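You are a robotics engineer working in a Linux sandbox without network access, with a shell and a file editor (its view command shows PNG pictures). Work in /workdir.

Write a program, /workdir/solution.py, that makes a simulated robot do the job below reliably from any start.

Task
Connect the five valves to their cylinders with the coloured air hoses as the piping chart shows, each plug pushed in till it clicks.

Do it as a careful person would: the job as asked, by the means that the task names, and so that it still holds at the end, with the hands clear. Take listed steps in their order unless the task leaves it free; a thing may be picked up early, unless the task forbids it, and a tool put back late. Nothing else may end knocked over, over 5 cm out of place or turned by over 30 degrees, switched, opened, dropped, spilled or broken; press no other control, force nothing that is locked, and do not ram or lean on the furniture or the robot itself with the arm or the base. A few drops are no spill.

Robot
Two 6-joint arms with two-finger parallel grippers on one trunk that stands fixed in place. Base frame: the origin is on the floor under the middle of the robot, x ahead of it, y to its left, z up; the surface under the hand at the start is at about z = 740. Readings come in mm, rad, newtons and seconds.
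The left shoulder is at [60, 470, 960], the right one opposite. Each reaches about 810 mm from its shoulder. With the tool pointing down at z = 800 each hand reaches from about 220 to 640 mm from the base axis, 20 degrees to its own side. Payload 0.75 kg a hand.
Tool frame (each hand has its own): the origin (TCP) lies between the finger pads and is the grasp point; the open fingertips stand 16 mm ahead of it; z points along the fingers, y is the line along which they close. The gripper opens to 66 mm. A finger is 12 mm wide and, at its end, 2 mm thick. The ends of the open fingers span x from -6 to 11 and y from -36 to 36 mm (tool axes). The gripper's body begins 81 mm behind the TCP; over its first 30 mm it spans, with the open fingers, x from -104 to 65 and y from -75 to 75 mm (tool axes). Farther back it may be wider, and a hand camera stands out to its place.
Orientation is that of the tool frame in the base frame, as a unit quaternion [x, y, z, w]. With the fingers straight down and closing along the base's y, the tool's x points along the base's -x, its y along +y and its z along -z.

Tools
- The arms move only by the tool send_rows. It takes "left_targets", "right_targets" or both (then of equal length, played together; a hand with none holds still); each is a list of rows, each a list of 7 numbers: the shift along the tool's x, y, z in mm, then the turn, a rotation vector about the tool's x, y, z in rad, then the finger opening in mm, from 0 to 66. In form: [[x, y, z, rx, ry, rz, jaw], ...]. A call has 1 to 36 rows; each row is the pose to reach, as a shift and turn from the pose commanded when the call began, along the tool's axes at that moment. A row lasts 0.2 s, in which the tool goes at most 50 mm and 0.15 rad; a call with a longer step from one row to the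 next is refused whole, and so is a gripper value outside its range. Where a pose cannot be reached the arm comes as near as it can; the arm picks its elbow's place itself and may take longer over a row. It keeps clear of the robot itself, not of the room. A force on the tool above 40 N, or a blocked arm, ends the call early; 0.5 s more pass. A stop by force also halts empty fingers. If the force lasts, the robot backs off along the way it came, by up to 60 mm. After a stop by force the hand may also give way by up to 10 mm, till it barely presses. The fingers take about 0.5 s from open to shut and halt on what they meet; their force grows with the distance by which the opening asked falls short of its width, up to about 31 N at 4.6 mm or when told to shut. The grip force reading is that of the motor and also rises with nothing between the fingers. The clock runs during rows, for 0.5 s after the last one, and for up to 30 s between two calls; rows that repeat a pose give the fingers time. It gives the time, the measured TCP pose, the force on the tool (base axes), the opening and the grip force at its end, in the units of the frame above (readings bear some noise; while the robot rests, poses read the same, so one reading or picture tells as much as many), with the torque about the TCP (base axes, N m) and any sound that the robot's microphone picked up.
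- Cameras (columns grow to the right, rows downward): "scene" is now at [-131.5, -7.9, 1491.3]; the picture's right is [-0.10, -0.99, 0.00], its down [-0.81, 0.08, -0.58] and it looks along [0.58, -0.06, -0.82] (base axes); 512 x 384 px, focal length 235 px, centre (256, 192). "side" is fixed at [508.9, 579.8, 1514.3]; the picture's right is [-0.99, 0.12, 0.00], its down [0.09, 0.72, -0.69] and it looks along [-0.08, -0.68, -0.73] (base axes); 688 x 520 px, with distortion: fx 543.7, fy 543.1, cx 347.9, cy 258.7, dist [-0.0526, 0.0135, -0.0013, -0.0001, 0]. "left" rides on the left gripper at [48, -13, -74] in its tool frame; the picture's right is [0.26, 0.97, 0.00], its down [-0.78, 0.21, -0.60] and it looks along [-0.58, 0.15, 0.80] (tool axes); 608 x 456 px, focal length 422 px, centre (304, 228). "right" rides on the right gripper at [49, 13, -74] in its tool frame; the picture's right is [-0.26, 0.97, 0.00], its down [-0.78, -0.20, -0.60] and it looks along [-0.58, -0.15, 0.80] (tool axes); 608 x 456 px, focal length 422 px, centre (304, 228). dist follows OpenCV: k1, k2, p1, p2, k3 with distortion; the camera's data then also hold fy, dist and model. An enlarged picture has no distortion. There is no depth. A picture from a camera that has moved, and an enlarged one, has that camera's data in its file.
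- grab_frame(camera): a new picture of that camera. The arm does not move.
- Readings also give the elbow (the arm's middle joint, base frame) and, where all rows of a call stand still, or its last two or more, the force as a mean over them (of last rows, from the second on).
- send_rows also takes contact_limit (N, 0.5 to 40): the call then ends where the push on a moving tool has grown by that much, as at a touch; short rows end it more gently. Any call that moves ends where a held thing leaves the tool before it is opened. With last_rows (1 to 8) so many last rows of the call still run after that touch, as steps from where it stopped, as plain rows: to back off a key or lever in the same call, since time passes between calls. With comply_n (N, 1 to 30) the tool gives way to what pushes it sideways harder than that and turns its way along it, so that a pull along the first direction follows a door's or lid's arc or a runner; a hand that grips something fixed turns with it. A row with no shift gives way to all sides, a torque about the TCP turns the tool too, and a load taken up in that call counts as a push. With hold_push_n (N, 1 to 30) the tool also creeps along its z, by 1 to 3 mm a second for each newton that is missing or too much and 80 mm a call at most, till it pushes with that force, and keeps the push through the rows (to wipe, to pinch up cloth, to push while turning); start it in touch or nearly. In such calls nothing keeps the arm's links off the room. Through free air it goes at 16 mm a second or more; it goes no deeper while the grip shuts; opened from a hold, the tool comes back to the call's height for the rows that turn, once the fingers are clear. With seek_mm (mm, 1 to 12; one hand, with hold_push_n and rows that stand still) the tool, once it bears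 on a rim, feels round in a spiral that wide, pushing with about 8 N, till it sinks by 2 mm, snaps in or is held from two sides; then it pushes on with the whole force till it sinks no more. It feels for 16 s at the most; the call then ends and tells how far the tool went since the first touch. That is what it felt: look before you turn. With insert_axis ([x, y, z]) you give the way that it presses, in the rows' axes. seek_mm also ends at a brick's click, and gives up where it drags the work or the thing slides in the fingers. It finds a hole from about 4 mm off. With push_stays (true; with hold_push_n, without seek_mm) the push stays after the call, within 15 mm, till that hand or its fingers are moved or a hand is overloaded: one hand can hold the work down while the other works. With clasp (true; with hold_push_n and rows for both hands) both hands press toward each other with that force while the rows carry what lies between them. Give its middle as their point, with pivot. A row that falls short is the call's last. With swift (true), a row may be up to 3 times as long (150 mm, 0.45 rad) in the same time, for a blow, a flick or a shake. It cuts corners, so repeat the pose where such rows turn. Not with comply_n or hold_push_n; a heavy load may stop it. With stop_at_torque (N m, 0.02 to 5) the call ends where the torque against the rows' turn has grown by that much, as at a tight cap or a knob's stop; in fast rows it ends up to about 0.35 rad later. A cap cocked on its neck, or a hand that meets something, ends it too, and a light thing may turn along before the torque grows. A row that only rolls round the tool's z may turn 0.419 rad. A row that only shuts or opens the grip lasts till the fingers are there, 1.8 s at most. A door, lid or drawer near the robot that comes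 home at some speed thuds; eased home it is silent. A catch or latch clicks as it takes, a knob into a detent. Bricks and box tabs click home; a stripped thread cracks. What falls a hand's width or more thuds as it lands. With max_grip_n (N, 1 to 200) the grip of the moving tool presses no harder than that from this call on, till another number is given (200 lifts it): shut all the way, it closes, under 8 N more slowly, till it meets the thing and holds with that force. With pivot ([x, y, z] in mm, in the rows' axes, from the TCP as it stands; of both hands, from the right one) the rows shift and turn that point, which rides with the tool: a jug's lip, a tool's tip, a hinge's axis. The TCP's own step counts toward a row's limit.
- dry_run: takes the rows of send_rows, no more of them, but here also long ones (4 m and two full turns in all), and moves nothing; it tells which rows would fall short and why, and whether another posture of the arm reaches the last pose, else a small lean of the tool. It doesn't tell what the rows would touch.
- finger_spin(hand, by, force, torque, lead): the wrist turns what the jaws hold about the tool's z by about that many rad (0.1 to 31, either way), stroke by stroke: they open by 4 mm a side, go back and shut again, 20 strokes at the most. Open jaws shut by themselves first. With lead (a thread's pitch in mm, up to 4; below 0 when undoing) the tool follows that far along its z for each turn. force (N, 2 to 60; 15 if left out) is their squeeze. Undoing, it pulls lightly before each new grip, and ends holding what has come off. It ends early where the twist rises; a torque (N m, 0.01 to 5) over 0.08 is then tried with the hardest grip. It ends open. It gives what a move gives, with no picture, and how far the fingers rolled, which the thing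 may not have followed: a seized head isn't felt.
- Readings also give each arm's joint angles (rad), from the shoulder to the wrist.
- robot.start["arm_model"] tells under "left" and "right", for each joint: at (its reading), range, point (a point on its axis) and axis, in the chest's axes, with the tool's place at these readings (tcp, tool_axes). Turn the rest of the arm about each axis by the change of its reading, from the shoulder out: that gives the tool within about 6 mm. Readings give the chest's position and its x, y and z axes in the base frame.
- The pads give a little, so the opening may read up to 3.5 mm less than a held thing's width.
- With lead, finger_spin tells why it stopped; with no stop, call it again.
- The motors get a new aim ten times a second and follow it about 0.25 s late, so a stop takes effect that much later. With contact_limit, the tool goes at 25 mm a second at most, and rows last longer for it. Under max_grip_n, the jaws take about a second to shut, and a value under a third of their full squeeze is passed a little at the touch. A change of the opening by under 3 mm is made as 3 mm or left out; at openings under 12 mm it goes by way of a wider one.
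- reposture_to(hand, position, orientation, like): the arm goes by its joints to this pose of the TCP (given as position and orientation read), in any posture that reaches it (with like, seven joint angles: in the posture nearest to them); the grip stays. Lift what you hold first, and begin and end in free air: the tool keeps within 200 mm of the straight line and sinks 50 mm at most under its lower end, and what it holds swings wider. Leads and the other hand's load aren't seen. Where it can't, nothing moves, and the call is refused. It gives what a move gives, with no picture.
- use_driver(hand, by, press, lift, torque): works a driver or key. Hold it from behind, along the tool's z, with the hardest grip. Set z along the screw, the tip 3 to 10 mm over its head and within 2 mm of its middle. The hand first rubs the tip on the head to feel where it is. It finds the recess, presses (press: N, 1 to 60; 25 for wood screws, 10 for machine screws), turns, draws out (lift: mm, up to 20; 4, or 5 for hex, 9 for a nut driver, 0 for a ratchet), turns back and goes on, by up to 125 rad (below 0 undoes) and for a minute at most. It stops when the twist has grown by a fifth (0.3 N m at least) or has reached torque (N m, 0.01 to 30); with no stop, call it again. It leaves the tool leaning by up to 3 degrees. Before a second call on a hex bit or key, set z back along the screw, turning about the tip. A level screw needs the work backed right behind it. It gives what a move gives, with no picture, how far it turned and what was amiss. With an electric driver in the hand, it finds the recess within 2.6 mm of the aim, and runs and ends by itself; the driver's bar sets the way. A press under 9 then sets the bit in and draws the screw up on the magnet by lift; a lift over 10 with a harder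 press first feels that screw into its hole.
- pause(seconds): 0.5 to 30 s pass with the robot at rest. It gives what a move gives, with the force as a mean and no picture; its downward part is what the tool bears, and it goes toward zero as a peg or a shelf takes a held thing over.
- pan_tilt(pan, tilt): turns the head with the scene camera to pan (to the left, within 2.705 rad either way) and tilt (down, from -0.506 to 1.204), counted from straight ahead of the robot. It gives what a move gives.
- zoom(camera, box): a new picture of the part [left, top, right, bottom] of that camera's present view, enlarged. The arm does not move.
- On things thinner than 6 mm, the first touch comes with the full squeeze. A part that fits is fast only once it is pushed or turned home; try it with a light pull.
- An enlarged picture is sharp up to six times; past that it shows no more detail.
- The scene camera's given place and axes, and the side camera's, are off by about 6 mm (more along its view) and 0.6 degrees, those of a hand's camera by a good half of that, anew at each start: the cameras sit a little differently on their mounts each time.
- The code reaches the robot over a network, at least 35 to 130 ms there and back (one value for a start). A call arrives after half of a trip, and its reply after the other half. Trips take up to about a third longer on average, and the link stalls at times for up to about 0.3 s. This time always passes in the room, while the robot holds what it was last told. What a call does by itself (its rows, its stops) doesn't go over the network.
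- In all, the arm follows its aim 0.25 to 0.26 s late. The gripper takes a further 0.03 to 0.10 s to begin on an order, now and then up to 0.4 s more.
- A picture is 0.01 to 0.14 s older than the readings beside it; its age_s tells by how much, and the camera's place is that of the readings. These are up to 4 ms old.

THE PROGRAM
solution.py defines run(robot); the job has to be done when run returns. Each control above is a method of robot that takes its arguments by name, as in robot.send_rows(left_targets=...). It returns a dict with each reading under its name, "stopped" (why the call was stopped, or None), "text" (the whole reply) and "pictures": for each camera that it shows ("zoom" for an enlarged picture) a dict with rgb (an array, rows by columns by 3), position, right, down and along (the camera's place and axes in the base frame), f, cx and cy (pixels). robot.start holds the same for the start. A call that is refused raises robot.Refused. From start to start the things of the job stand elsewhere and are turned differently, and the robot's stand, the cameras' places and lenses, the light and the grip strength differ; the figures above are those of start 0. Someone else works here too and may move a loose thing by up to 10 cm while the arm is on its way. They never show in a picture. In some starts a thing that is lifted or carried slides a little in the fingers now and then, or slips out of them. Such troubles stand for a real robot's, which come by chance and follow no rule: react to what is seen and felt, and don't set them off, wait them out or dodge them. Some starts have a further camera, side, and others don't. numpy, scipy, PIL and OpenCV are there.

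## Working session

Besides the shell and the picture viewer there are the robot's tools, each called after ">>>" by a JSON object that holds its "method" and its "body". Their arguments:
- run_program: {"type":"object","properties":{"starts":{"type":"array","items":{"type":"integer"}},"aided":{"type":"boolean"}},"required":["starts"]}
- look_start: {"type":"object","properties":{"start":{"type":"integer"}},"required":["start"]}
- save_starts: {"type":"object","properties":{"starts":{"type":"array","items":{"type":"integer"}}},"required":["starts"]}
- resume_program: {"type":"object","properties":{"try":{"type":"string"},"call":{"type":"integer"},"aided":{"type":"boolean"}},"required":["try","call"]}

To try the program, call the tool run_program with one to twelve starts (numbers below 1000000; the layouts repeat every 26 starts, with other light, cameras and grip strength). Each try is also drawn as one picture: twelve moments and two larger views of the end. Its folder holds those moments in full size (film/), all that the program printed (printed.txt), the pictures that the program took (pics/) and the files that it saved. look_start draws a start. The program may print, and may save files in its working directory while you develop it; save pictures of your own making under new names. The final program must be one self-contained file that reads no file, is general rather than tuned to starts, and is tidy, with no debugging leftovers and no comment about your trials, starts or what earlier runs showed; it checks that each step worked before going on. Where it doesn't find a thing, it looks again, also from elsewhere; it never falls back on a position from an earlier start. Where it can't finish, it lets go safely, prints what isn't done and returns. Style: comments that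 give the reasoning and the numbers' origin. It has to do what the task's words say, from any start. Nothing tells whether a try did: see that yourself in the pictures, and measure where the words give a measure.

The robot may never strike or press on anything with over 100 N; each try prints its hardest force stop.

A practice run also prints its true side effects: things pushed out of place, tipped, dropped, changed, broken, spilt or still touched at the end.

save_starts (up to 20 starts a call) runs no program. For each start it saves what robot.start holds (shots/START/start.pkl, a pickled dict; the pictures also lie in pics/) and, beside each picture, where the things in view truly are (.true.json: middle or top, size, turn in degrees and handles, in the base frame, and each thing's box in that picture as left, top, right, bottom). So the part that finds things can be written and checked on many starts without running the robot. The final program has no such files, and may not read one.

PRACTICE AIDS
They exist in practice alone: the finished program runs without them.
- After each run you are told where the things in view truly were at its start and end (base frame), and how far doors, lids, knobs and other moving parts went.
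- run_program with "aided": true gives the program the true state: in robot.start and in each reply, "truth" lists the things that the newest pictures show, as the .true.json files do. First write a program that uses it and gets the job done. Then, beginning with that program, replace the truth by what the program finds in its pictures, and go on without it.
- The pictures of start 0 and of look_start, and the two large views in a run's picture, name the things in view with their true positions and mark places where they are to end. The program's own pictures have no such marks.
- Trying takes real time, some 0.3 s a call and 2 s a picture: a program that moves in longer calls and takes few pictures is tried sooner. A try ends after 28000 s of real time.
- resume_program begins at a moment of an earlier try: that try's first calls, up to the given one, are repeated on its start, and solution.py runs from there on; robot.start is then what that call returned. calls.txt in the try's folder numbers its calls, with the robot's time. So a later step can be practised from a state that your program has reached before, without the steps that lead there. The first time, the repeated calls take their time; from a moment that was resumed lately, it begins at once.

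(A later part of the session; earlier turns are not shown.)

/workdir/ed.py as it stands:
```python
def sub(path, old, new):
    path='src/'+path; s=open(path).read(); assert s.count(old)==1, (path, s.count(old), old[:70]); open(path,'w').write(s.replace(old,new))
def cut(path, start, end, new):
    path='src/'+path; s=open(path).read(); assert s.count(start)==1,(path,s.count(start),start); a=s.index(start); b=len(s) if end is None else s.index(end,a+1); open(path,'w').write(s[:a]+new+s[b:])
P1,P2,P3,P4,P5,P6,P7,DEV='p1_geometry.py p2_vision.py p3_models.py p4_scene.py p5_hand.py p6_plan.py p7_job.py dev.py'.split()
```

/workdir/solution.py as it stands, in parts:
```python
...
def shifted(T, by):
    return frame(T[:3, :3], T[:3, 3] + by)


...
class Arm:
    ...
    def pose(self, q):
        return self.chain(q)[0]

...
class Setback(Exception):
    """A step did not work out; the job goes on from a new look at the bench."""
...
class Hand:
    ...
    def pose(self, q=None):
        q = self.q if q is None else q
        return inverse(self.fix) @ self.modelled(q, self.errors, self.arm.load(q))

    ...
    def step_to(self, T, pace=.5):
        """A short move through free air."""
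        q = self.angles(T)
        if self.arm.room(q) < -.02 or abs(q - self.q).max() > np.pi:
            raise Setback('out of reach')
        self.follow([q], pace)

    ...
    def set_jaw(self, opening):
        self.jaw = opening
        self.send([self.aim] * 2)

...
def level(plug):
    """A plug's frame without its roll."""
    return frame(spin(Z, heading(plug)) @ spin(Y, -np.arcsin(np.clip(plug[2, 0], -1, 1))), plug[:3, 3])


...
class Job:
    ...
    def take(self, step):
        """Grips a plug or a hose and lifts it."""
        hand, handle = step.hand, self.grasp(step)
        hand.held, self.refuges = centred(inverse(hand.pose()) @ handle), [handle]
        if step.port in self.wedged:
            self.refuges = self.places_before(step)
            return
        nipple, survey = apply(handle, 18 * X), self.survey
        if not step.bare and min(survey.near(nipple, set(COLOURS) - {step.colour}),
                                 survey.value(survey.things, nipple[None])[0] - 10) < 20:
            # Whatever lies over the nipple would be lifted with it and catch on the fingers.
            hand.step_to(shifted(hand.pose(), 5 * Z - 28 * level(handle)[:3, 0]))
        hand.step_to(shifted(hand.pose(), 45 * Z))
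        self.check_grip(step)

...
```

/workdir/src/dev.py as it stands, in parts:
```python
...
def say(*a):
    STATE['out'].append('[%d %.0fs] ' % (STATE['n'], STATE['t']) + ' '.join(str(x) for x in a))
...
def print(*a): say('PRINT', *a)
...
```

```bash
cd /workdir; cat src/p2_vision.py src/p3_models.py
```

```text
# ---------------------------------------------------------------- fitting edge models to pictures

# Weights of red, green and blue that rise across an edge; ANY takes a change of any kind.
BRIGHT = np.ones(3) / 3
BRASS = np.array([.5, .5, -1])
PAPER = np.array([2.3, .3, -1.6])  # warm white on bluish grey
GREENISH = np.array([-1., 2, -1])
ANY = np.zeros(3)


def sample(image, uv):
    """Values at pixel coordinates in which the first pixel spans 0 to 1."""
    grid = (np.asarray(uv, np.float32) - .5).reshape(-1, uv.shape[-2] if uv.ndim > 2 else 1, 2)
    values = cv2.remap(image, grid[..., 0], grid[..., 1], cv2.INTER_LINEAR, borderMode=cv2.BORDER_REPLICATE)
    return values.reshape(uv.shape[:-1] + image.shape[2:])


class View:
    """A picture with its lens, and a mask of what the robot's own parts hide."""

    def __init__(self, picture):
        self.rgb = cv2.GaussianBlur(np.asarray(picture['rgb'], np.float32)[..., :3], (0, 0), .7)
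        self.f = float(picture['f'])
        self.centre = np.array([picture['cx'], picture['cy']], float)
        self.size = np.array(self.rgb.shape[1::-1])
        axes = np.array([picture['right'], picture['down'], picture['along']], float).T
        self.pose = frame(nearest_rotation(axes), picture['position'])
        self.hidden = np.zeros(self.rgb.shape[:2], np.uint8)

    def pixels(self, points):
        return self.centre + self.f * points[..., :2] / np.maximum(points[..., 2:], 1.)

    def margin(self, uv):
        return np.minimum(uv, self.size - uv).min(-1)

    def outline(self, points, image, value, grow=0):
        """Paints the convex hull of points (camera frame), grown by some pixels."""
        hull = cv2.convexHull(np.clip(16 * (self.pixels(points) - .5), -1e5, 1e5).astype(np.int32))
        cv2.fillConvexPoly(image, hull, value, shift=4)
        if grow:
            cv2.polylines(image, [hull], True, value, 2 * grow, shift=4)

    def hide(self, points, grow):
        self.outline(points, self.hidden, 255, grow)


class Edges:
    """Points on the edges of a model.

    Each has a tangent, a side toward which the weighted colour rises, the model's accuracy
    there (mm) and the least step that counts (as a share of the brightness).
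    """

    def __init__(self):
        self.rows = []

    def add(self, points, tangents, sides, weights, accuracy, least):
        n = len(points)
        self.rows.append(np.c_[points, np.broadcast_to(tangents, (n, 3)), np.broadcast_to(sides, (n, 3)),
                               np.tile([*weights, accuracy, least], (n, 1))])

    def line(self, a, b, side, *rest, pitch=2.5):
        a, b = np.array(a, float), np.array(b, float)
        n = max(2, int(np.linalg.norm(b - a) / pitch))
        self.add(a + np.outer((np.arange(n) + .5) / n, b - a), unit(b - a), side, *rest)

    def table(self):
        return np.vstack(self.rows)


POINT, TANGENT, SIDE, WEIGHTS = (np.s_[:, i:i + 3] for i in (0, 3, 6, 9))
ACCURACY, LEAST = np.s_[:, 12], np.s_[:, 13]


def project_edges(view, edges, T):
    """The edges in sight, with their pixels, their normals and the pixels per mm."""
    points = apply(T, edges[POINT])
    uv = view.pixels(points)
    tangent, side = (view.pixels(points + .1 * edges[k] @ T[:3, :3].T) - uv for k in (TANGENT, SIDE))
    normal = tangent[:, ::-1] * [1, -1]
    normal *= (np.sign((normal * side).sum(1)) / (np.linalg.norm(normal, axis=1) + 1e-9))[:, None]
    seen = (points[:, 2] > 25) & (view.margin(uv) > 4) & (sample(view.hidden, uv) == 0)
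    return edges[seen], uv[seen], normal[seen], view.f / points[seen, 2]


def rise(steps, weights):
    """The weighted size of colour steps."""
    if weights.ndim == 1:
        return steps @ weights if weights.any() else np.sqrt(np.einsum('...i,...i', steps, steps)) / 1.7
    return np.where(weights.any(-1), (steps * weights).sum(-1), np.linalg.norm(steps, axis=-1) / 1.7)


def find_edges(view, edges, uv, normal, reach):
    """How far along its normal each edge shows in the picture, and whether it shows at all."""
    half = int(np.ceil(2 * reach)) + 6
    t = np.arange(-half, half + 1) * .5
    line = uv[:, None] + t[:, None] * normal[:, None]
    profile = sum(sample(view.rgb, line + k * normal[:, None, ::-1] * [1, -1]) for k in (-1, 0, 1)) / 3
    mean = (profile[:, :-2] + profile[:, 1:-1] + profile[:, 2:]) / 3
    ahead, behind, t = mean[:, 4:], mean[:, :-4], t[3:-3]
    # The peak is taken on the plain step: dividing by the brightness would drag it to the dark side.
    step = rise(ahead - behind, edges[WEIGHTS][:, None])
    strength = (step / ((ahead + behind).mean(-1) / 2 + 10) / edges[LEAST][:, None])[:, 1:-1]
    peak = (step[:, 1:-1] >= step[:, :-2]) & (step[:, 1:-1] > step[:, 2:]) & (strength > 1)
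    score = peak * (np.minimum(strength, 4) * np.exp(-(t[1:-1] / (reach + .5)) ** 2) + 1e-4 * strength)
    k, rows = score.argmax(1) + 1, np.arange(len(edges))
    a, b, c = step[rows, k - 1], step[rows, k], step[rows, k + 1]
    return t[k] + .25 * (a - c) / np.minimum(a - 2 * b + c, -1e-6), score.max(1) > 0


class Fit:
    """Lays an edge model on pictures of one camera.

    `pose(x)` takes the model to the camera's frame, x has the covariance `prior` about zero,
    and `model(eye)` gives the edges as seen from a point. The search narrows through `reaches`
    (pixels). `info` is what the pictures alone tell about x, `share` the part of the edges met.
    """

    def __init__(self, views, model, pose, prior, reaches, x=None):
        self.x = np.zeros(len(prior)) if x is None else np.array(x, float)
        self.info, self.met = 0 * prior, np.zeros(0, bool)
        self.firmness = np.linalg.inv(prior)
        probes = np.diag(np.sqrt(np.diag(prior)) * 1e-3)
        for reach in reaches:
            T = pose(self.x)
            edges, near = model(inverse(T)[:3, 3]), [pose(self.x + e) for e in probes]
            rows = [self.measure(view, edges, T, near, reach) for view in views]
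            miss, found, noise, slopes = (np.concatenate(column) for column in zip(*rows))
            if len(miss) < 4:
                self.met = np.zeros(len(miss), bool)
                break
            self.solve(miss, found, noise, slopes / np.diag(probes), reach)
        self.pose = pose(self.x)
        self.cov = np.linalg.inv(self.info + self.firmness)
        self.count = int(self.met.sum())
        self.share = self.count / max(len(self.met), 1)

    @staticmethod
    def measure(view, edges, T, near, reach):
        edges, uv, normal, scale = project_edges(view, edges, T)
        if not len(edges):
            return np.zeros(0), np.zeros(0, bool), np.zeros(0), np.zeros((0, len(near)))
        miss, found = find_edges(view, edges, uv, normal, reach)
        slopes = [((view.pixels(apply(N, edges[POINT])) - uv) * normal).sum(1) for N in near]
        return miss, found, np.hypot(edges[ACCURACY] * scale, .25), np.array(slopes).T

    def solve(self, miss, found, noise, J, reach):
        """Weighted least squares that trusts far misses less and less."""
        step = np.zeros(len(self.x))
        for slack in reach / np.array([2, 4, 8, 8]):
            doubt = ((J @ step - miss) / np.maximum(1.5 * noise, slack)) ** 2
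            # Neighbouring points err together, so four of them count as one.
            weight = found / (1 + doubt) ** 2 / np.maximum(noise, slack / 2) ** 2 / 4
            self.info = J.T @ (weight[:, None] * J)
            step = np.linalg.solve(self.info + self.firmness, J.T @ (weight * miss) - self.firmness @ self.x)
        self.x = self.x + step
        self.met = found & (abs(J @ step - miss) < 2.5 * noise)


class Matcher:
    """Scores a model's edges at every shift of the picture, up to a reach in pixels."""

    def __init__(self, view, reach, stride=1):
        self.view, self.reach, self.stride, self.maps = view, reach, stride, {}
        smooth = cv2.GaussianBlur(view.rgb, (0, 0), .6 + stride / 2)
        scale = 4 * (view.hidden == 0) / (smooth.mean(-1) + 10)
        self.slopes = [g * np.float32(scale[..., None]) for g in np.gradient(smooth, axis=(1, 0))]
        steps = np.arange(-reach, reach + 1, stride)
        self.shifts = np.stack(np.meshgrid(steps, steps), -1)

    def response(self, weights, least, direction):
        """How well each pixel shows an edge of one kind whose normal points in one of 24 directions."""
        key = weights, least, direction
        if key not in self.maps:
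            (du, dv), c, s = self.slopes, float(np.cos(direction * np.pi / 12)), float(np.sin(direction * np.pi / 12))
            along, across = (rise(g, np.float32(weights)) for g in (c * du + s * dv, c * dv - s * du))
            # Strong edges count a little more, which centres the match on them.
            strength = np.maximum(along - 1.5 * abs(across), 0) / float(least)
            self.maps[key] = np.pad(strength / (strength + 1), self.reach)
        return self.maps[key]

    def scores(self, edges, T):
        edges, uv, normal, _ = project_edges(self.view, edges, T)
        total, span = np.zeros(self.shifts.shape[:2], np.float32), 2 * self.reach + 1
        directions = np.round(np.arctan2(normal[:, 1], normal[:, 0]) * 12 / np.pi).astype(int) % 24
        for (u, v), weights, least, direction in zip(uv.astype(int).tolist(), edges[WEIGHTS].tolist(),
                                                     edges[LEAST].tolist(), directions.tolist()):
            response = self.response(tuple(weights), least, direction if any(weights) else direction % 12)
            total += response[v:v + span:self.stride, u:u + span:self.stride]
        return total / max(len(edges), 20)

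    def best(self, edges, T):
        """The best score and its shift."""
        scores = self.scores(edges, T)
        return scores.max(), self.shifts.reshape(-1, 2)[scores.argmax()]


# ---------------------------------------------------------------- the things of the job
# All places are in the rack's frame: its origin is the mouth of valve C's port, X goes into the
# ports, Y to the left and Z up. Sizes (mm) are the parts' own, measured in close-up pictures.

PORTS = ('LANE 1', 'LANE 2', 'VALVE A', 'VALVE B', 'VALVE C', 'VALVE D', 'VALVE E', 'LANE 3', 'LANE 4', 'LIFT')
VALVES = range(2, 7)
PORT_Y = np.array([235., 165, 84, 42, 0, -42, -84, -165, -230, -295])
BENCH = -39.3
BLOCK_X, BLOCK_HALF, BLOCK_FOOT = 4.85, 22.7, -31.85  # the block that bears a cylinder's port
CIRCLE = np.array([[0, np.cos(a), np.sin(a)] for a in np.arange(24) * np.pi / 12])


def rack_edges(eye):
    """Brass rings, labels, blocks and the base plate's edge, as seen from a point."""
    edges, around = Edges(), np.cross(X, CIRCLE)

    def label(x, y, half, low, high, *rest):
        for k, z in ((-1, low), (1, high)):
            edges.line((x, y + k * half, low + 1), (x, y + k * half, high - 1), -k * Y, *rest)
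            edges.line((x, y - half + 1, z), (x, y + half - 1, z), -k * Z, *rest)

    for port, y in enumerate(PORT_Y):
        facing = CIRCLE @ unit(eye - y * Y)
        # The brass ring's front rim, its rear rim (often lost in a glint), the grey lip and the bore.
        for x, radius, where, side, weights, accuracy in (
                (0, 8.87, facing < 0, -1, BRASS, .25), (2.64, 9.38, facing > .1, -1, BRASS, .35),
                (0, 4.32, facing < 2, 1, BRASS, .12), (0, 3.25, facing < 2, 1, BRIGHT, .15)):
            edges.add((x, y, 0) + radius * CIRCLE[where], around[where], side * CIRCLE[where], weights, accuracy, .12)
        if port in VALVES:
            label(7.97, y, 12.07, 22.88, 47.02, PAPER, .15, .1)
            continue
        shorter = 25 * (PORTS[port] == 'LIFT')
        label(BLOCK_X, y, 21.5, 112.7 - shorter, 131.1 - shorter, BRIGHT, .25, .2)
        for k in (-1, 1):
            if k * (eye[1] - y) < BLOCK_HALF - 2:
                corner = np.array([BLOCK_X, y + k * BLOCK_HALF, 0])
                edges.line(corner + (BLOCK_FOOT + 2) * Z, corner + 16 * Z, k * Y, BRIGHT, .4, .1, pitch=4)
        edges.line((BLOCK_X, y - 20, BLOCK_FOOT), (BLOCK_X, y + 20, BLOCK_FOOT), -Z, BRIGHT, .4, .15, pitch=4)
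    edges.line((4.17, -335, -39.65), (4.17, 270, -39.65), -Z, GREENISH, .4, .06, pitch=4)
    return edges.table()


# A finger's corners in the tool's axes, y counted outward from its pad: the tip's three corners,
# then the far ends of the edge that leads, of the back edge and of the ridge that faces the camera.
FINGER = np.array([[8.56, -.1, 15.03], [8.11, 1.4, 15.9], [-.32, -.3, 14.1],
                   [-16.62, 4.05, -25.93], [16.68, 18.02, -24.11], [20, 5.4, -39]])


def finger_corners(gap, side):
    return (FINGER + gap / 2 * Y) * [1, side, 1]


def finger_edges(gap):
    edges = Edges()
    for side in (-1, 1):
        heel, back, toe, leading, trailing, _ = finger_corners(gap, side)
        edges.line(heel, toe, Z, BRIGHT, .2, .25, pitch=1)
        edges.line(toe, leading, -X, BRIGHT, .2, .25, pitch=2)
        edges.line(back, trailing, X + side / 2 * Y, BRIGHT, .2, .25, pitch=2)
    return edges.table()


def finger_hull(gap, side):
    """The finger with its edges drawn on to beyond the picture's border."""
    corners = finger_corners(gap, side)
    tips, ends = corners[[2, 1, 0]], corners[3:]
    return np.vstack([corners, ends + (ends - tips) * [[.9], [.9], [.3]], [[-30, side * 70, -45]]])


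# A plug's frame has x toward the tip and its origin in the middle of its 45 mm. From the hose on it has
# a cone, the coloured sleeve by which it is gripped, a steel hexagon and the nipple.
REAR, SHOULDER, GRIP, HEX_REAR, HEX_FRONT, TIP = -22.5, -18.4, -8., 2.2, 9.2, 22.5
REAR_RADIUS, SLEEVE, HEX_RADIUS, NIPPLE = 5., 7.35, 8.5, 3.
LYING = BENCH + 8  # height of a lying plug's axis
HOSE_LENGTH, HOSE_RADIUS = 453., 3.  # the length is that between the plugs' middles
# Colour weights that rise from bench, steel or finger to the sleeve.
COLOURS = {'red': (1, -.6, -.4), 'blue': (-.5, -.5, 1), 'yellow': (.6, .4, -1), 'green': (-1.2, 1.5, -.3),
           'black': (0, -.7, -.3)}
PLUG_HULL = np.vstack([HEX_RADIUS * CIRCLE + x * X for x in (REAR, HEX_FRONT)])


def seat(port):
    """The frame of a plug that is home: its hexagon meets the port."""
    return frame(p=(-HEX_FRONT, PORT_Y[port], 0))


def plug_edges(eye, colour):
    """Outline of the sleeve, the hexagon and, where it shows, the nipple, as seen from a point."""
    edges, tint, around = Edges(), COLOURS[colour], np.cross(X, CIRCLE)
    aside = np.hypot(eye[1], eye[2]) + 1e-6
    toward = eye * (0, 1, 1) / aside

    def flanks(first, narrow, last, wide, *rest):
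        graze = (wide + (wide - narrow) * (eye[0] - last) / (last - first)) / aside
        for k in (-1, 1) if abs(graze) < .9 else ():
            out = graze * toward + k * np.sqrt(1 - graze ** 2) * np.cross(X, toward)
            edges.line(first * X + narrow * out, last * X + wide * out, -out, *rest, pitch=1.3)

    flanks(SHOULDER + 1, SLEEVE, HEX_REAR - 2, SLEEVE, tint, .1, .08)
    flanks(REAR, REAR_RADIUS, SHOULDER, SLEEVE, tint, .15, .08)
    # The cone's wide rim is the outline where the cone faces the eye, else its narrow one.
    wall = CIRCLE @ eye - SLEEVE
    cone = wall - (SLEEVE - REAR_RADIUS) / (SHOULDER - REAR) * (eye[0] - SHOULDER)
    rim = (wall < 0) & (cone > 0)
    edges.add(SHOULDER * X + SLEEVE * CIRCLE[rim], around[rim], -CIRCLE[rim], tint, .1, .08)
    rim = (cone * (REAR - eye[0]) < 0) & (abs(CIRCLE @ toward) < .7)
    edges.add(REAR * X + REAR_RADIUS * CIRCLE[rim], around[rim], X, tint, .3, .08)
    rim = CIRCLE @ toward > .3 if eye[0] < REAR - aside else []
    edges.add(REAR * X + REAR_RADIUS * CIRCLE[rim], around[rim], X, ANY, .15, .06)
    corners = HEX_RADIUS * CIRCLE[::4]
    faces = CIRCLE[2::4] @ eye - SLEEVE > .1 * np.linalg.norm(eye)
    for i in range(6):
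        a, b = corners[i], corners[(i + 1) % 6]
        if faces[i]:
            edges.line(a + HEX_REAR * X, b + HEX_REAR * X, -X, tint, .15, .08, pitch=1.3)
            edges.line(a + HEX_FRONT * X, b + HEX_FRONT * X, -X, ANY, .1, .06, pitch=1.3)
        if faces[i] or faces[i - 1]:
            edges.line(a + HEX_REAR * X, a + HEX_FRONT * X, np.cross(X, a) - a, ANY, .1, .06, pitch=1.6)
    bare = HEX_FRONT + 1 + max(0, (HEX_FRONT - eye[0]) / aside) * 9
    if bare < TIP - 3:
        flanks(bare, NIPPLE, TIP - 1, NIPPLE, ANY, .2, .1)
    return edges.table()


def likeness(rgb, bench, gloss=0):
    """How much each pixel looks like each hose, 0 to 1, by colour ratios that the bench's green calibrates.

    A highlight on black is as bright as the bench; it counts as dark if it is narrower than `gloss` pixels.
    """
    r, g, b = np.moveaxis(np.log((rgb + 10) / (np.float32(bench) + 10)), -1, 0)
    u, v = g - r, g - b
    if gloss:
        g = cv2.morphologyEx(g, cv2.MORPH_OPEN, cv2.getStructuringElement(cv2.MORPH_ELLIPSE, (int(gloss) | 1,) * 2))
    # In (u, v) the bench is at 0, 0; grey -0.26, -0.14; red -1.2, -0.1; blue 0, -0.7;
    # yellow -0.4, 1; green 0.55, 0.3. Black is a grey half as bright as the bench.
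    above = lambda value, low, high: np.clip((value - low) / (high - low), 0, 1)
    return {'red': above(u, -.5, -.8) * above(v, .45, .25),
            'blue': above(v, -.28, -.42) * above(u, -.3, -.15),
            'yellow': above(v, .4, .6) * above(abs(u + .4), .35, .22),
            'green': above(u, .15, .3) * above(v, -.05, .05),
            'black': above(g, -.25, -.45) * above(u, -.06, -.14) * above(u, -.5, -.4) * above(abs(v + .12), .22, .15)}


def find_plugs(view, T, like, places, yaws):
    """Lying plugs of one colour as (score, frame), best first, tried with the sleeve at each place and heading.

    The colour counts for a plug on the sleeve and the hose's stub, and against it beside and ahead;
    a clear plug scores 1.4, the same plug taken back to front about 1.
    """
    uv = view.pixels(apply(T, places))
    places = places[(view.margin(uv) > 6) & (sample(like, uv) > .5)][:4000] if len(places) else places
    if not len(places):
        return []
    axis = np.c_[np.cos(yaws), np.sin(yaws), 0 * yaws]
    ray = places - inverse(T)[:3, 3]
    side = np.cross(axis, (ray / np.linalg.norm(ray, axis=1, keepdims=True))[:, None])
    sine = np.linalg.norm(side, axis=-1, keepdims=True)
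    # Seen aslant, the sleeve's round ends cover this much more of its axis.
    side, overhang = side / sine, SLEEVE * np.sqrt(1 - np.minimum(sine, 1) ** 2) / sine

    def mean(alongs, acrosses):
        total = 0
        for along, across in itertools.product(alongs, acrosses):
            uv = view.pixels(apply(T, places[:, None] + along * axis + across * side))
            total = total + np.where(sample(view.hidden, uv) > 0, .5, sample(like, uv))
        return total / len(alongs) / len(acrosses)

    score = (mean((-8, -3, 3, 8), (-5, 0, 5)) - .6 * mean((-8, 0, 8), (-10, 10))
             - .5 * mean((13 + overhang, 17 + overhang), (-4, 0, 4)) - .4 * mean((-17 - overhang,), (-7, 7))
             + .4 * mean((-17 - overhang, -23 - overhang), (0,)))
    plugs = []
    while score.max() > .5 and len(plugs) < 4:
        i, k = np.unravel_index(score.argmax(), score.shape)
        near = np.linalg.norm(places - places[i], axis=1) < 22
        rows, columns = np.nonzero((score > score[i, k] - .04) & near[:, None] & (axis @ axis[k] > .8))
        way = unit(axis[columns].mean(0))
        plugs.append((score[i, k], frame(spin(Z, np.arctan2(way[1], way[0])), places[rows].mean(0) - GRIP * way)))
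        score[near] = 0
    return plugs


def fit_plug(view, colour, T, prior, search=True):
    """Fits a plug near T (plug to camera), after a search through all that the prior allows."""
    pose = lambda x: T @ nudge([*x[:3], 0, *x[4:]]) @ frame(spin(X, x[3]))
    fit = lambda x, reaches: Fit([view], lambda eye: plug_edges(eye, colour), pose, prior, reaches, x)
    if not search:
        return fit(None, [4, 3, 2, 2])
    doubt, firmness = np.sqrt(np.diag(prior)), np.linalg.inv(prior)
    ray, per_pixel = T[:3, :3].T @ unit(T[:3, 3]), T[2, 3] / view.f
    matcher = Matcher(view, int(3 * doubt[:3].max() / per_pixel * .7))
    moves = matcher.shifts @ T[:2, :3] * per_pixel

    def tries(deviation, step):
        """Steps of a size that shifts the outline by 3 pixels when it is 100 mm from the camera."""
        step *= T[2, 3] / 100
        return np.arange(-round(2 * deviation / step), round(2 * deviation / step) + 1) * step

    starts = []
    for roll in np.arange(-30, 30, 10) * DEG:
        edges, found = plug_edges(inverse(pose([0, 0, 0, roll, 0, 0]))[:3, 3], colour), []
        for depth, pitch, yaw in itertools.product(tries(np.sqrt(ray @ prior[:3, :3] @ ray), 4),
                                                   tries(doubt[4], 3 * DEG), tries(doubt[5], 4 * DEG)):
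            x = np.r_[depth * ray, roll, pitch, yaw]
            places = x[:3] + moves
            odd = ((places @ firmness[:3, :3]) * places).sum(-1) + x[3:] @ firmness[3:, 3:] @ x[3:]
            scores = matcher.scores(edges, pose(x)) - .004 * odd
            found.append((scores.max(), *places.reshape(-1, 3)[scores.argmax()], *x[3:]))
        starts.append(max(found))
    fits = [(score, fit(x, [3, 2, 2])) for score, *x in sorted(starts)[-3:]]
    return max(fits, key=lambda f: f[0] + f[1].share / 2)[1]


def hose_edges(eye, colour):
    """Outline of a short piece of hose along X, as seen from a point."""
    edges, toward = Edges(), unit(eye * (0, 1, 1))
    for k in (-1, 1):
        out = HOSE_RADIUS / (eye @ toward) * toward + k * np.cross(X, toward)
        edges.line(HOSE_RADIUS * out - 14 * X, HOSE_RADIUS * out + 14 * X, -out, COLOURS[colour], .15, .08, pitch=1)
    return edges.table()


def find_hose(view, colour, T):
    """The frame on the axis of a bare hose that passes near the frame T (to camera), or None.

    The camera looks along the hose, so its heading and its place across are sought first.
    How wide it shows there tells its height to some 4 mm, for it may arch far above the bench.
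    """
    ground = view.pixels(apply(T, np.mgrid[-42:43:3, -45:46:3, -3:-2].reshape(3, -1).T))
    ground = ground[(view.margin(ground) > 1) & (sample(view.hidden, ground) == 0)]
    if len(ground) < 50:
        return None
    like = likeness(view.rgb, np.median(sample(view.rgb, ground), 0))[colour]
    like = np.where(view.hidden > 0, np.float32(.4), like)
    stretch = np.mgrid[-18:19:3, -2:3:2, 0:1].reshape(3, -1).T
    tries = [frame(spin(Z, yaw), across * Y) for yaw in np.arange(-30, 31, 3) * DEG for across in range(-24, 25)]
    scores = np.array([sample(like, view.pixels(apply(T @ F, stretch))).mean() - abs(F[1, 3]) / 400 for F in tries])
    if scores.max() < .55:
        return None
    F = np.mean([F for F, score in zip(tries, scores) if score > scores.max() - .04], 0)
    T = T @ frame(spin(Z, heading(F)), F[:3, 3])
    _, aside, above = inverse(T)[:3, 3]
    pose = lambda x: T @ nudge([0, x[0] + x[1] * aside / above, x[1], 0, 0, x[2]])
    fit = Fit([view], lambda eye: hose_edges(eye, colour), pose, np.diag([2, 15, 5 * DEG]) ** 2, [5, 4, 3, 2, 2])
    return fit.pose if fit.share > .4 else T


def box(xs, ys, zs):
    return np.array([xs, ys, zs], float).T


# What the rack fills, as boxes of lowest and highest corner.
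RACK_BOXES = np.array([box((4, 80), (-335, 275), (-40, -31)), box((4, 80), (-108, 108), (-31, 60))]
                      + [box(xs, (y - half, y + half), (-31, top - 25 * (name == 'LIFT')))
                         for port, (name, y) in enumerate(zip(PORTS, PORT_Y)) if port not in VALVES
                         for xs, half, top in (((4, 52), 23, 135), ((18, 38), 10, 165))])
```

```bash
cd /workdir; grep -l "left the tool" runs/0*/dev.txt; for f in $(grep -l "left the tool" runs/0[23]*/dev.txt); do echo $f; grep -v "     tip" $f | grep -B3 -A2 "left the tool" | cut -c1-170; done | head -70; grep -l "pop" runs/0[23]*/dev.txt
```

```text
runs/022_start12/dev.txt
runs/026_start10/dev.txt
runs/026_start12/dev.txt
runs/030_start48/dev.txt
runs/032_start52/dev.txt
runs/022_start12/dev.txt
[1741 2345s] PRINT Setback with the red hose for LANE 1: the plug does not show in the fingers
[1743 2348s] LAY [-120.   236.6  -31.3] yaw 0 pitch 0.0
[1748 2361s] STOPPED stopped in row 8 (left hand): the force on the tool passed its limit at 40 N (the readings are from after the stop); the commanded pose is now the me
[1749 2363s] STOPPED stopped in row 6 (left hand): the held thing left the tool; the commanded pose is now the measured one
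[1749 2363s] heard: thud
[1753 2365s] TAKE left yellow LANE 2 [-26.9 254.  -31.3] yaw -150 pitch 0.0 lean 40 roll -18 back  crowd 0.00
runs/026_start10/dev.txt
[345 550s]     search share 0.80 x [ 0.5  0.1 -0.4] [22.3 -0.5  0.1]
[345 550s]  spot [-115.6  198.8  -32.1] yaw 91 pitch 0.6 moved [-0.1  0.5 -0.4]
[349 556s] PRINT Setback with the red hose for VALVE A: something is in the way of a finger
[350 558s] STOPPED stopped in row 4 (left hand): the held thing left the tool; the commanded pose is now the measured one
[356 566s] TAKE left red VALVE A [-114.6  144.4  -31.3] yaw 80 pitch 0.0 lean 0 roll 0  BARE crowd 0.00 cost -62
[358 576s]  spot [-112.9  144.1  -31.3] yaw 81 pitch -0.0 moved [ 1.8 -0.3  0. ]
runs/026_start12/dev.txt
[562 866s] PLUG red LANE 1 0.0 far None
[563 866s]     search share 0.78 x [-0.6  0.1 -0.5] [-0.7  0.2 -0.1]
[563 866s]  felt held [ 5.9  0.1 10.7] lean 40.8 skew -0.1 share 0.78
[564 871s] STOPPED stopped in row 14 (left hand): the held thing left the tool; the commanded pose is now the measured one
[564 871s] heard: thud
[564 871s] PRINT Setback with the red hose for LANE 1: stopped in row 14 (left hand): the held thing left the tool; the commanded pose is now the measured one
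[571 880s] TAKE right blue VALVE B [-239.6 -188.   -31.3] yaw -87 pitch 0.0 lean 40 roll -24   crowd 0.00 cost 273
[573 886s]     search share 0.91 x [-1.8  0.6 -0.6] [22.5 -0.4 -2.2]
runs/030_start48/dev.txt
[305 505s]  spot [-234.7  -90.5  -31.3] yaw -170 pitch -0.0 moved [-0.7  4.3 -0. ]
[307 507s]  spot [-234.4  -91.8  -31.3] yaw -170 pitch -0.0 moved [ 0.2 -1.2 -0. ]
[315 516s] PRINT Setback with the black hose for LIFT: something is in the way of a finger
[316 518s] STOPPED stopped in row 4 (right hand): the held thing left the tool; the commanded pose is now the measured one
[322 524s] TAKE left red VALVE A [-130.7   98.8  -31.3] yaw 95 pitch 0.0 lean 0 roll 0   crowd 0.00 cost 215
[324 537s]     search share 0.88 x [-2.   0.3  1.3] [ 1.1 -1.1  0.9]
runs/032_start52/dev.txt
[36 69s]  spot [-31.3 165.3 -31.8] yaw 89 pitch 0.1 moved [ 1.7  2.  -0.5]
[38 72s]     search share 0.92 x [0.3 0.5 0.4] [ 1.1  0.3 -0.5]
[38 72s]  spot [-31.9 165.7 -31.3] yaw 89 pitch -0.2 moved [-0.5  0.3  0.4]
[50 86s] STOPPED stopped in row 4 (left hand): the held thing left the tool; the commanded pose is now the measured one
[50 86s] PRINT Setback with the yellow hose for VALVE C: stopped in row 4 (left hand): the held thing left the tool; the commanded pose is now the measured one
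[56 95s] TAKE left yellow VALVE C [-23.2 163.  -31.3] yaw 84 pitch 0.0 lean 0 roll 36 back  crowd 0.00 cost -10
[58 107s]     search share 0.88 x [ 1.9 -0.8 -0.9] [23.   0.4  2.3]
runs/022_start10/dev.txt
runs/022_start11/dev.txt
runs/022_start12/dev.txt
runs/022_start5/dev.txt
runs/022_start6/dev.txt
runs/026_start5/dev.txt
runs/027_start16/dev.txt
runs/027_start21/dev.txt
runs/027_start24/dev.txt
```

```bash
cd /workdir; python3 - <<'E'
import re,glob
import numpy as np
# how much does the plug slide between the first look in the fingers and the first look at the port?
for f in sorted(glob.glob('runs/028*/dev.txt')+glob.glob('runs/03[0-5]*/dev.txt')):
    felt=None
    for l in open(f):
        m=re.search(r'held \[([^\]]*)\] lean (\S+) skew (\S+)',l)
        if not m: continue
        v=np.array([float(x) for x in m.group(1).split()]+[float(m.group(2)),float(m.group(3))])
        if ' felt' in l: felt=v
        elif 'align' in l and felt is not None:
            d=v-felt
            if np.linalg.norm(d[:3])>2 or abs(d[3])>4: print(f[5:-8],l.split(']')[0],d.round(1))
            felt=None
E
```

```text
028_start14 [424 670s [-0.7  0.2  0.3 -7.   0.2]
028_start21 [143 247s [ 0.   0.   0.4 -4.3  0.4]
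028_start24 [277 434s [-0.1 -0.   0.5 -5.5  0.1]
028_start24 [367 576s [  0.3  -0.1   0.  -11.2   0.2]
028_start24 [510 789s [ 0.7  0.2  0.  -4.6 -0.9]
028_start24 [617 946s [  0.4   0.    1.1 -13.8   0. ]
030_start30 [190 306s [-0.2  0.   0.6 -4.1  0.5]
030_start30 [231 361s [-0.3 -0.1  1.  -8.3 -0.5]
030_start34 [562 836s [-0.1  0.1  0.3 -5.4 -0.4]
030_start46 [53 117s [-0.7 -0.2  1.9 -8.2  1.2]
030_start46 [170 294s [-0.1  0.   0.8 -6.8  0.2]
032_start53 [522 770s [-0.2 -0.1  0.9 -7.6  0.1]
032_start55 [58 120s [ 0.3  0.  -0.1 -5.   0.1]
032_start55 [337 564s [-0.4  0.   1.1 -5.6  0. ]
032_start56 [181 302s [ 0.5  0.   1.4 -4.8  0.6]
032_start57 [663 1124s [ 1.7 -0.1  1.5 -8.9  0.4]
033_start57 [54 116s [  0.    0.2   0.5 -10.3   0. ]
033_start57 [635 1012s [ 0.7 -0.   0.5 -7.6 -0.4]
033_start58 [88 171s [-0.6 -0.1  1.3 -4.4 -0.1]
033_start58 [182 327s [ 0.1 -0.1 -0.1 -4.2  0.7]
033_start58 [420 686s [ 0.6  0.1  0.2 -4.5  0.1]
034_start107 [147 251s [ 0.4  0.   0.8 -8.2  0.4]
034_start107 [357 563s [-0.1 -0.1  0.5 -6.   0.4]
034_start110 [212 352s [-0.1  0.   0.5 -4.2  0.4]
034_start115 [494 720s [  0.1   0.    0.8 -11.2   0.1]
035_start135 [328 562s [ 0.3 -0.1  0.2 -5.   0.7]
035_start136 [191 317s [ 0.5  0.   0.8 -4.3 -0.2]
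035_start136 [397 610s [ 0.1  0.   0.6 -4.3  0.2]
035_start136 [490 748s [ 0.   0.   0.4 -5.3 -0.3]
035_start137 [384 565s [ 0.5 -0.1  0.  -9.6 -0.8]
035_start137 [595 861s [-0.2  0.   0.6 -7.6  0.6]
035_start148 [78 147s [ 0.5 -0.1  0.1 -7.5 -0.5]
035_start148 [206 328s [ 0.   0.1  0.4 -4.3  0.2]
035_start148 [338 506s [ 0.7 -0.2 -0.6 -6.9  0.1]
035_start148 [478 728s [-0.2 -0.1  0.6 -7.8  1.2]
035_start148 [635 940s [-0.2  0.   0.1 -5.3 -0.2]
035_start150 [172 284s [ 0.1 -0.1  0.  -4.3 -0.4]
035_start152 [579 890s [-0.2 -0.   0.  -5.9  0. ]
035_start213 [570 909s [-0.1 -0.1 -0.1 -5.  -0.2]
```

```bash
cd /workdir; cat src/x4.py build.sh; cat > src/x5.py <<'E'
# staged slips: the plug is let fall once on a chosen leg of a carry
_travel2 = travel
_slip = dict(count=0)
def travel(hand, goal, survey, held=None, pace=1.):
    _travel2(hand, goal, survey, held, pace)
    if held is not None:
        seed = int(abs(hand.robot.start['left_position'][0]) * 10 + abs(hand.robot.start['right_position'][1]) * 10)
        _slip['count'] += 1
        if _slip['count'] == 1 + seed % 23:
            say('PRINT x: DROP at', (hand.pose() @ held)[:3, 3])
            hand.set_jaw(22.); hand.set_jaw(0.)
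            raise Setback('staged slip')
E
python3 - <<'E'
from ed import *
sub(P7,"""            # Whatever lies over the nipple would be lifted with it and catch on the fingers.
            hand.step_to(shifted(hand.pose(), 5 * Z - 28 * level(handle)[:3, 0]))""","""            # Whatever lies over the nipple would be lifted with it, so the plug is first drawn out flat.
            hand.step_to(shifted(hand.pose(), 2 * Z - 28 * level(handle)[:3, 0]))""")
E
cat src/dev.py src/x5.py > v/dev5.py; ./build.sh v/dev5.py; tail -15 solution.py
```

```text
# dev: leave every first push short of its click, as if the plug had stuck
_thrust = Job.thrust; DONE = set()
def _stuck(job, hand, port, roll, lead, patience):
    global MOST_PUSH
    if port in DONE or len(DONE) >= 3 or len(job.seated) < 4: return _thrust(job, hand, port, roll, lead, patience)
    MOST_PUSH = 8.; clicks = job.robot.clicks
    try: job.push(hand, port, roll, lead, patience)
    finally: MOST_PUSH = 20.
    hand.relax(); depth = job.tip(hand, port)[0]
    if job.robot.clicks > clicks: return depth
    if depth > 6: DONE.add(port); job.wedged.add(port); raise Setback('staged')
    for back in (4, 10): hand.step_to(shifted(hand.pose(), -back * X))
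    return depth
Job.thrust = _stuck
#!/bin/bash
# ./build.sh [extra files]: program -> prog.py (importable), program + extras -> solution.py
cat src/p*.py > prog.py
if [ "$1" != "-" ]; then cat prog.py "$@" > solution.py; fi
    _old_travel(hand, goal, survey, held, pace)
    if held is not None: say('  carried', (hand.pose() @ held)[:3, 3], 'err', hand.pose()[:3, 3] - goal[:3, 3], 'F', np.array(hand.reply[hand.side + '_wrist_force']))
MOST_STEPS = 40
# staged slips: the plug is let fall once on a chosen leg of a carry
_travel2 = travel
_slip = dict(count=0)
def travel(hand, goal, survey, held=None, pace=1.):
    _travel2(hand, goal, survey, held, pace)
    if held is not None:
        seed = int(abs(hand.robot.start['left_position'][0]) * 10 + abs(hand.robot.start['right_position'][1]) * 10)
        _slip['count'] += 1
        if _slip['count'] == 1 + seed % 23:
            say('PRINT x: DROP at', (hand.pose() @ held)[:3, 3])
            hand.set_jaw(22.); hand.set_jaw(0.)
            raise Setback('staged slip')
```

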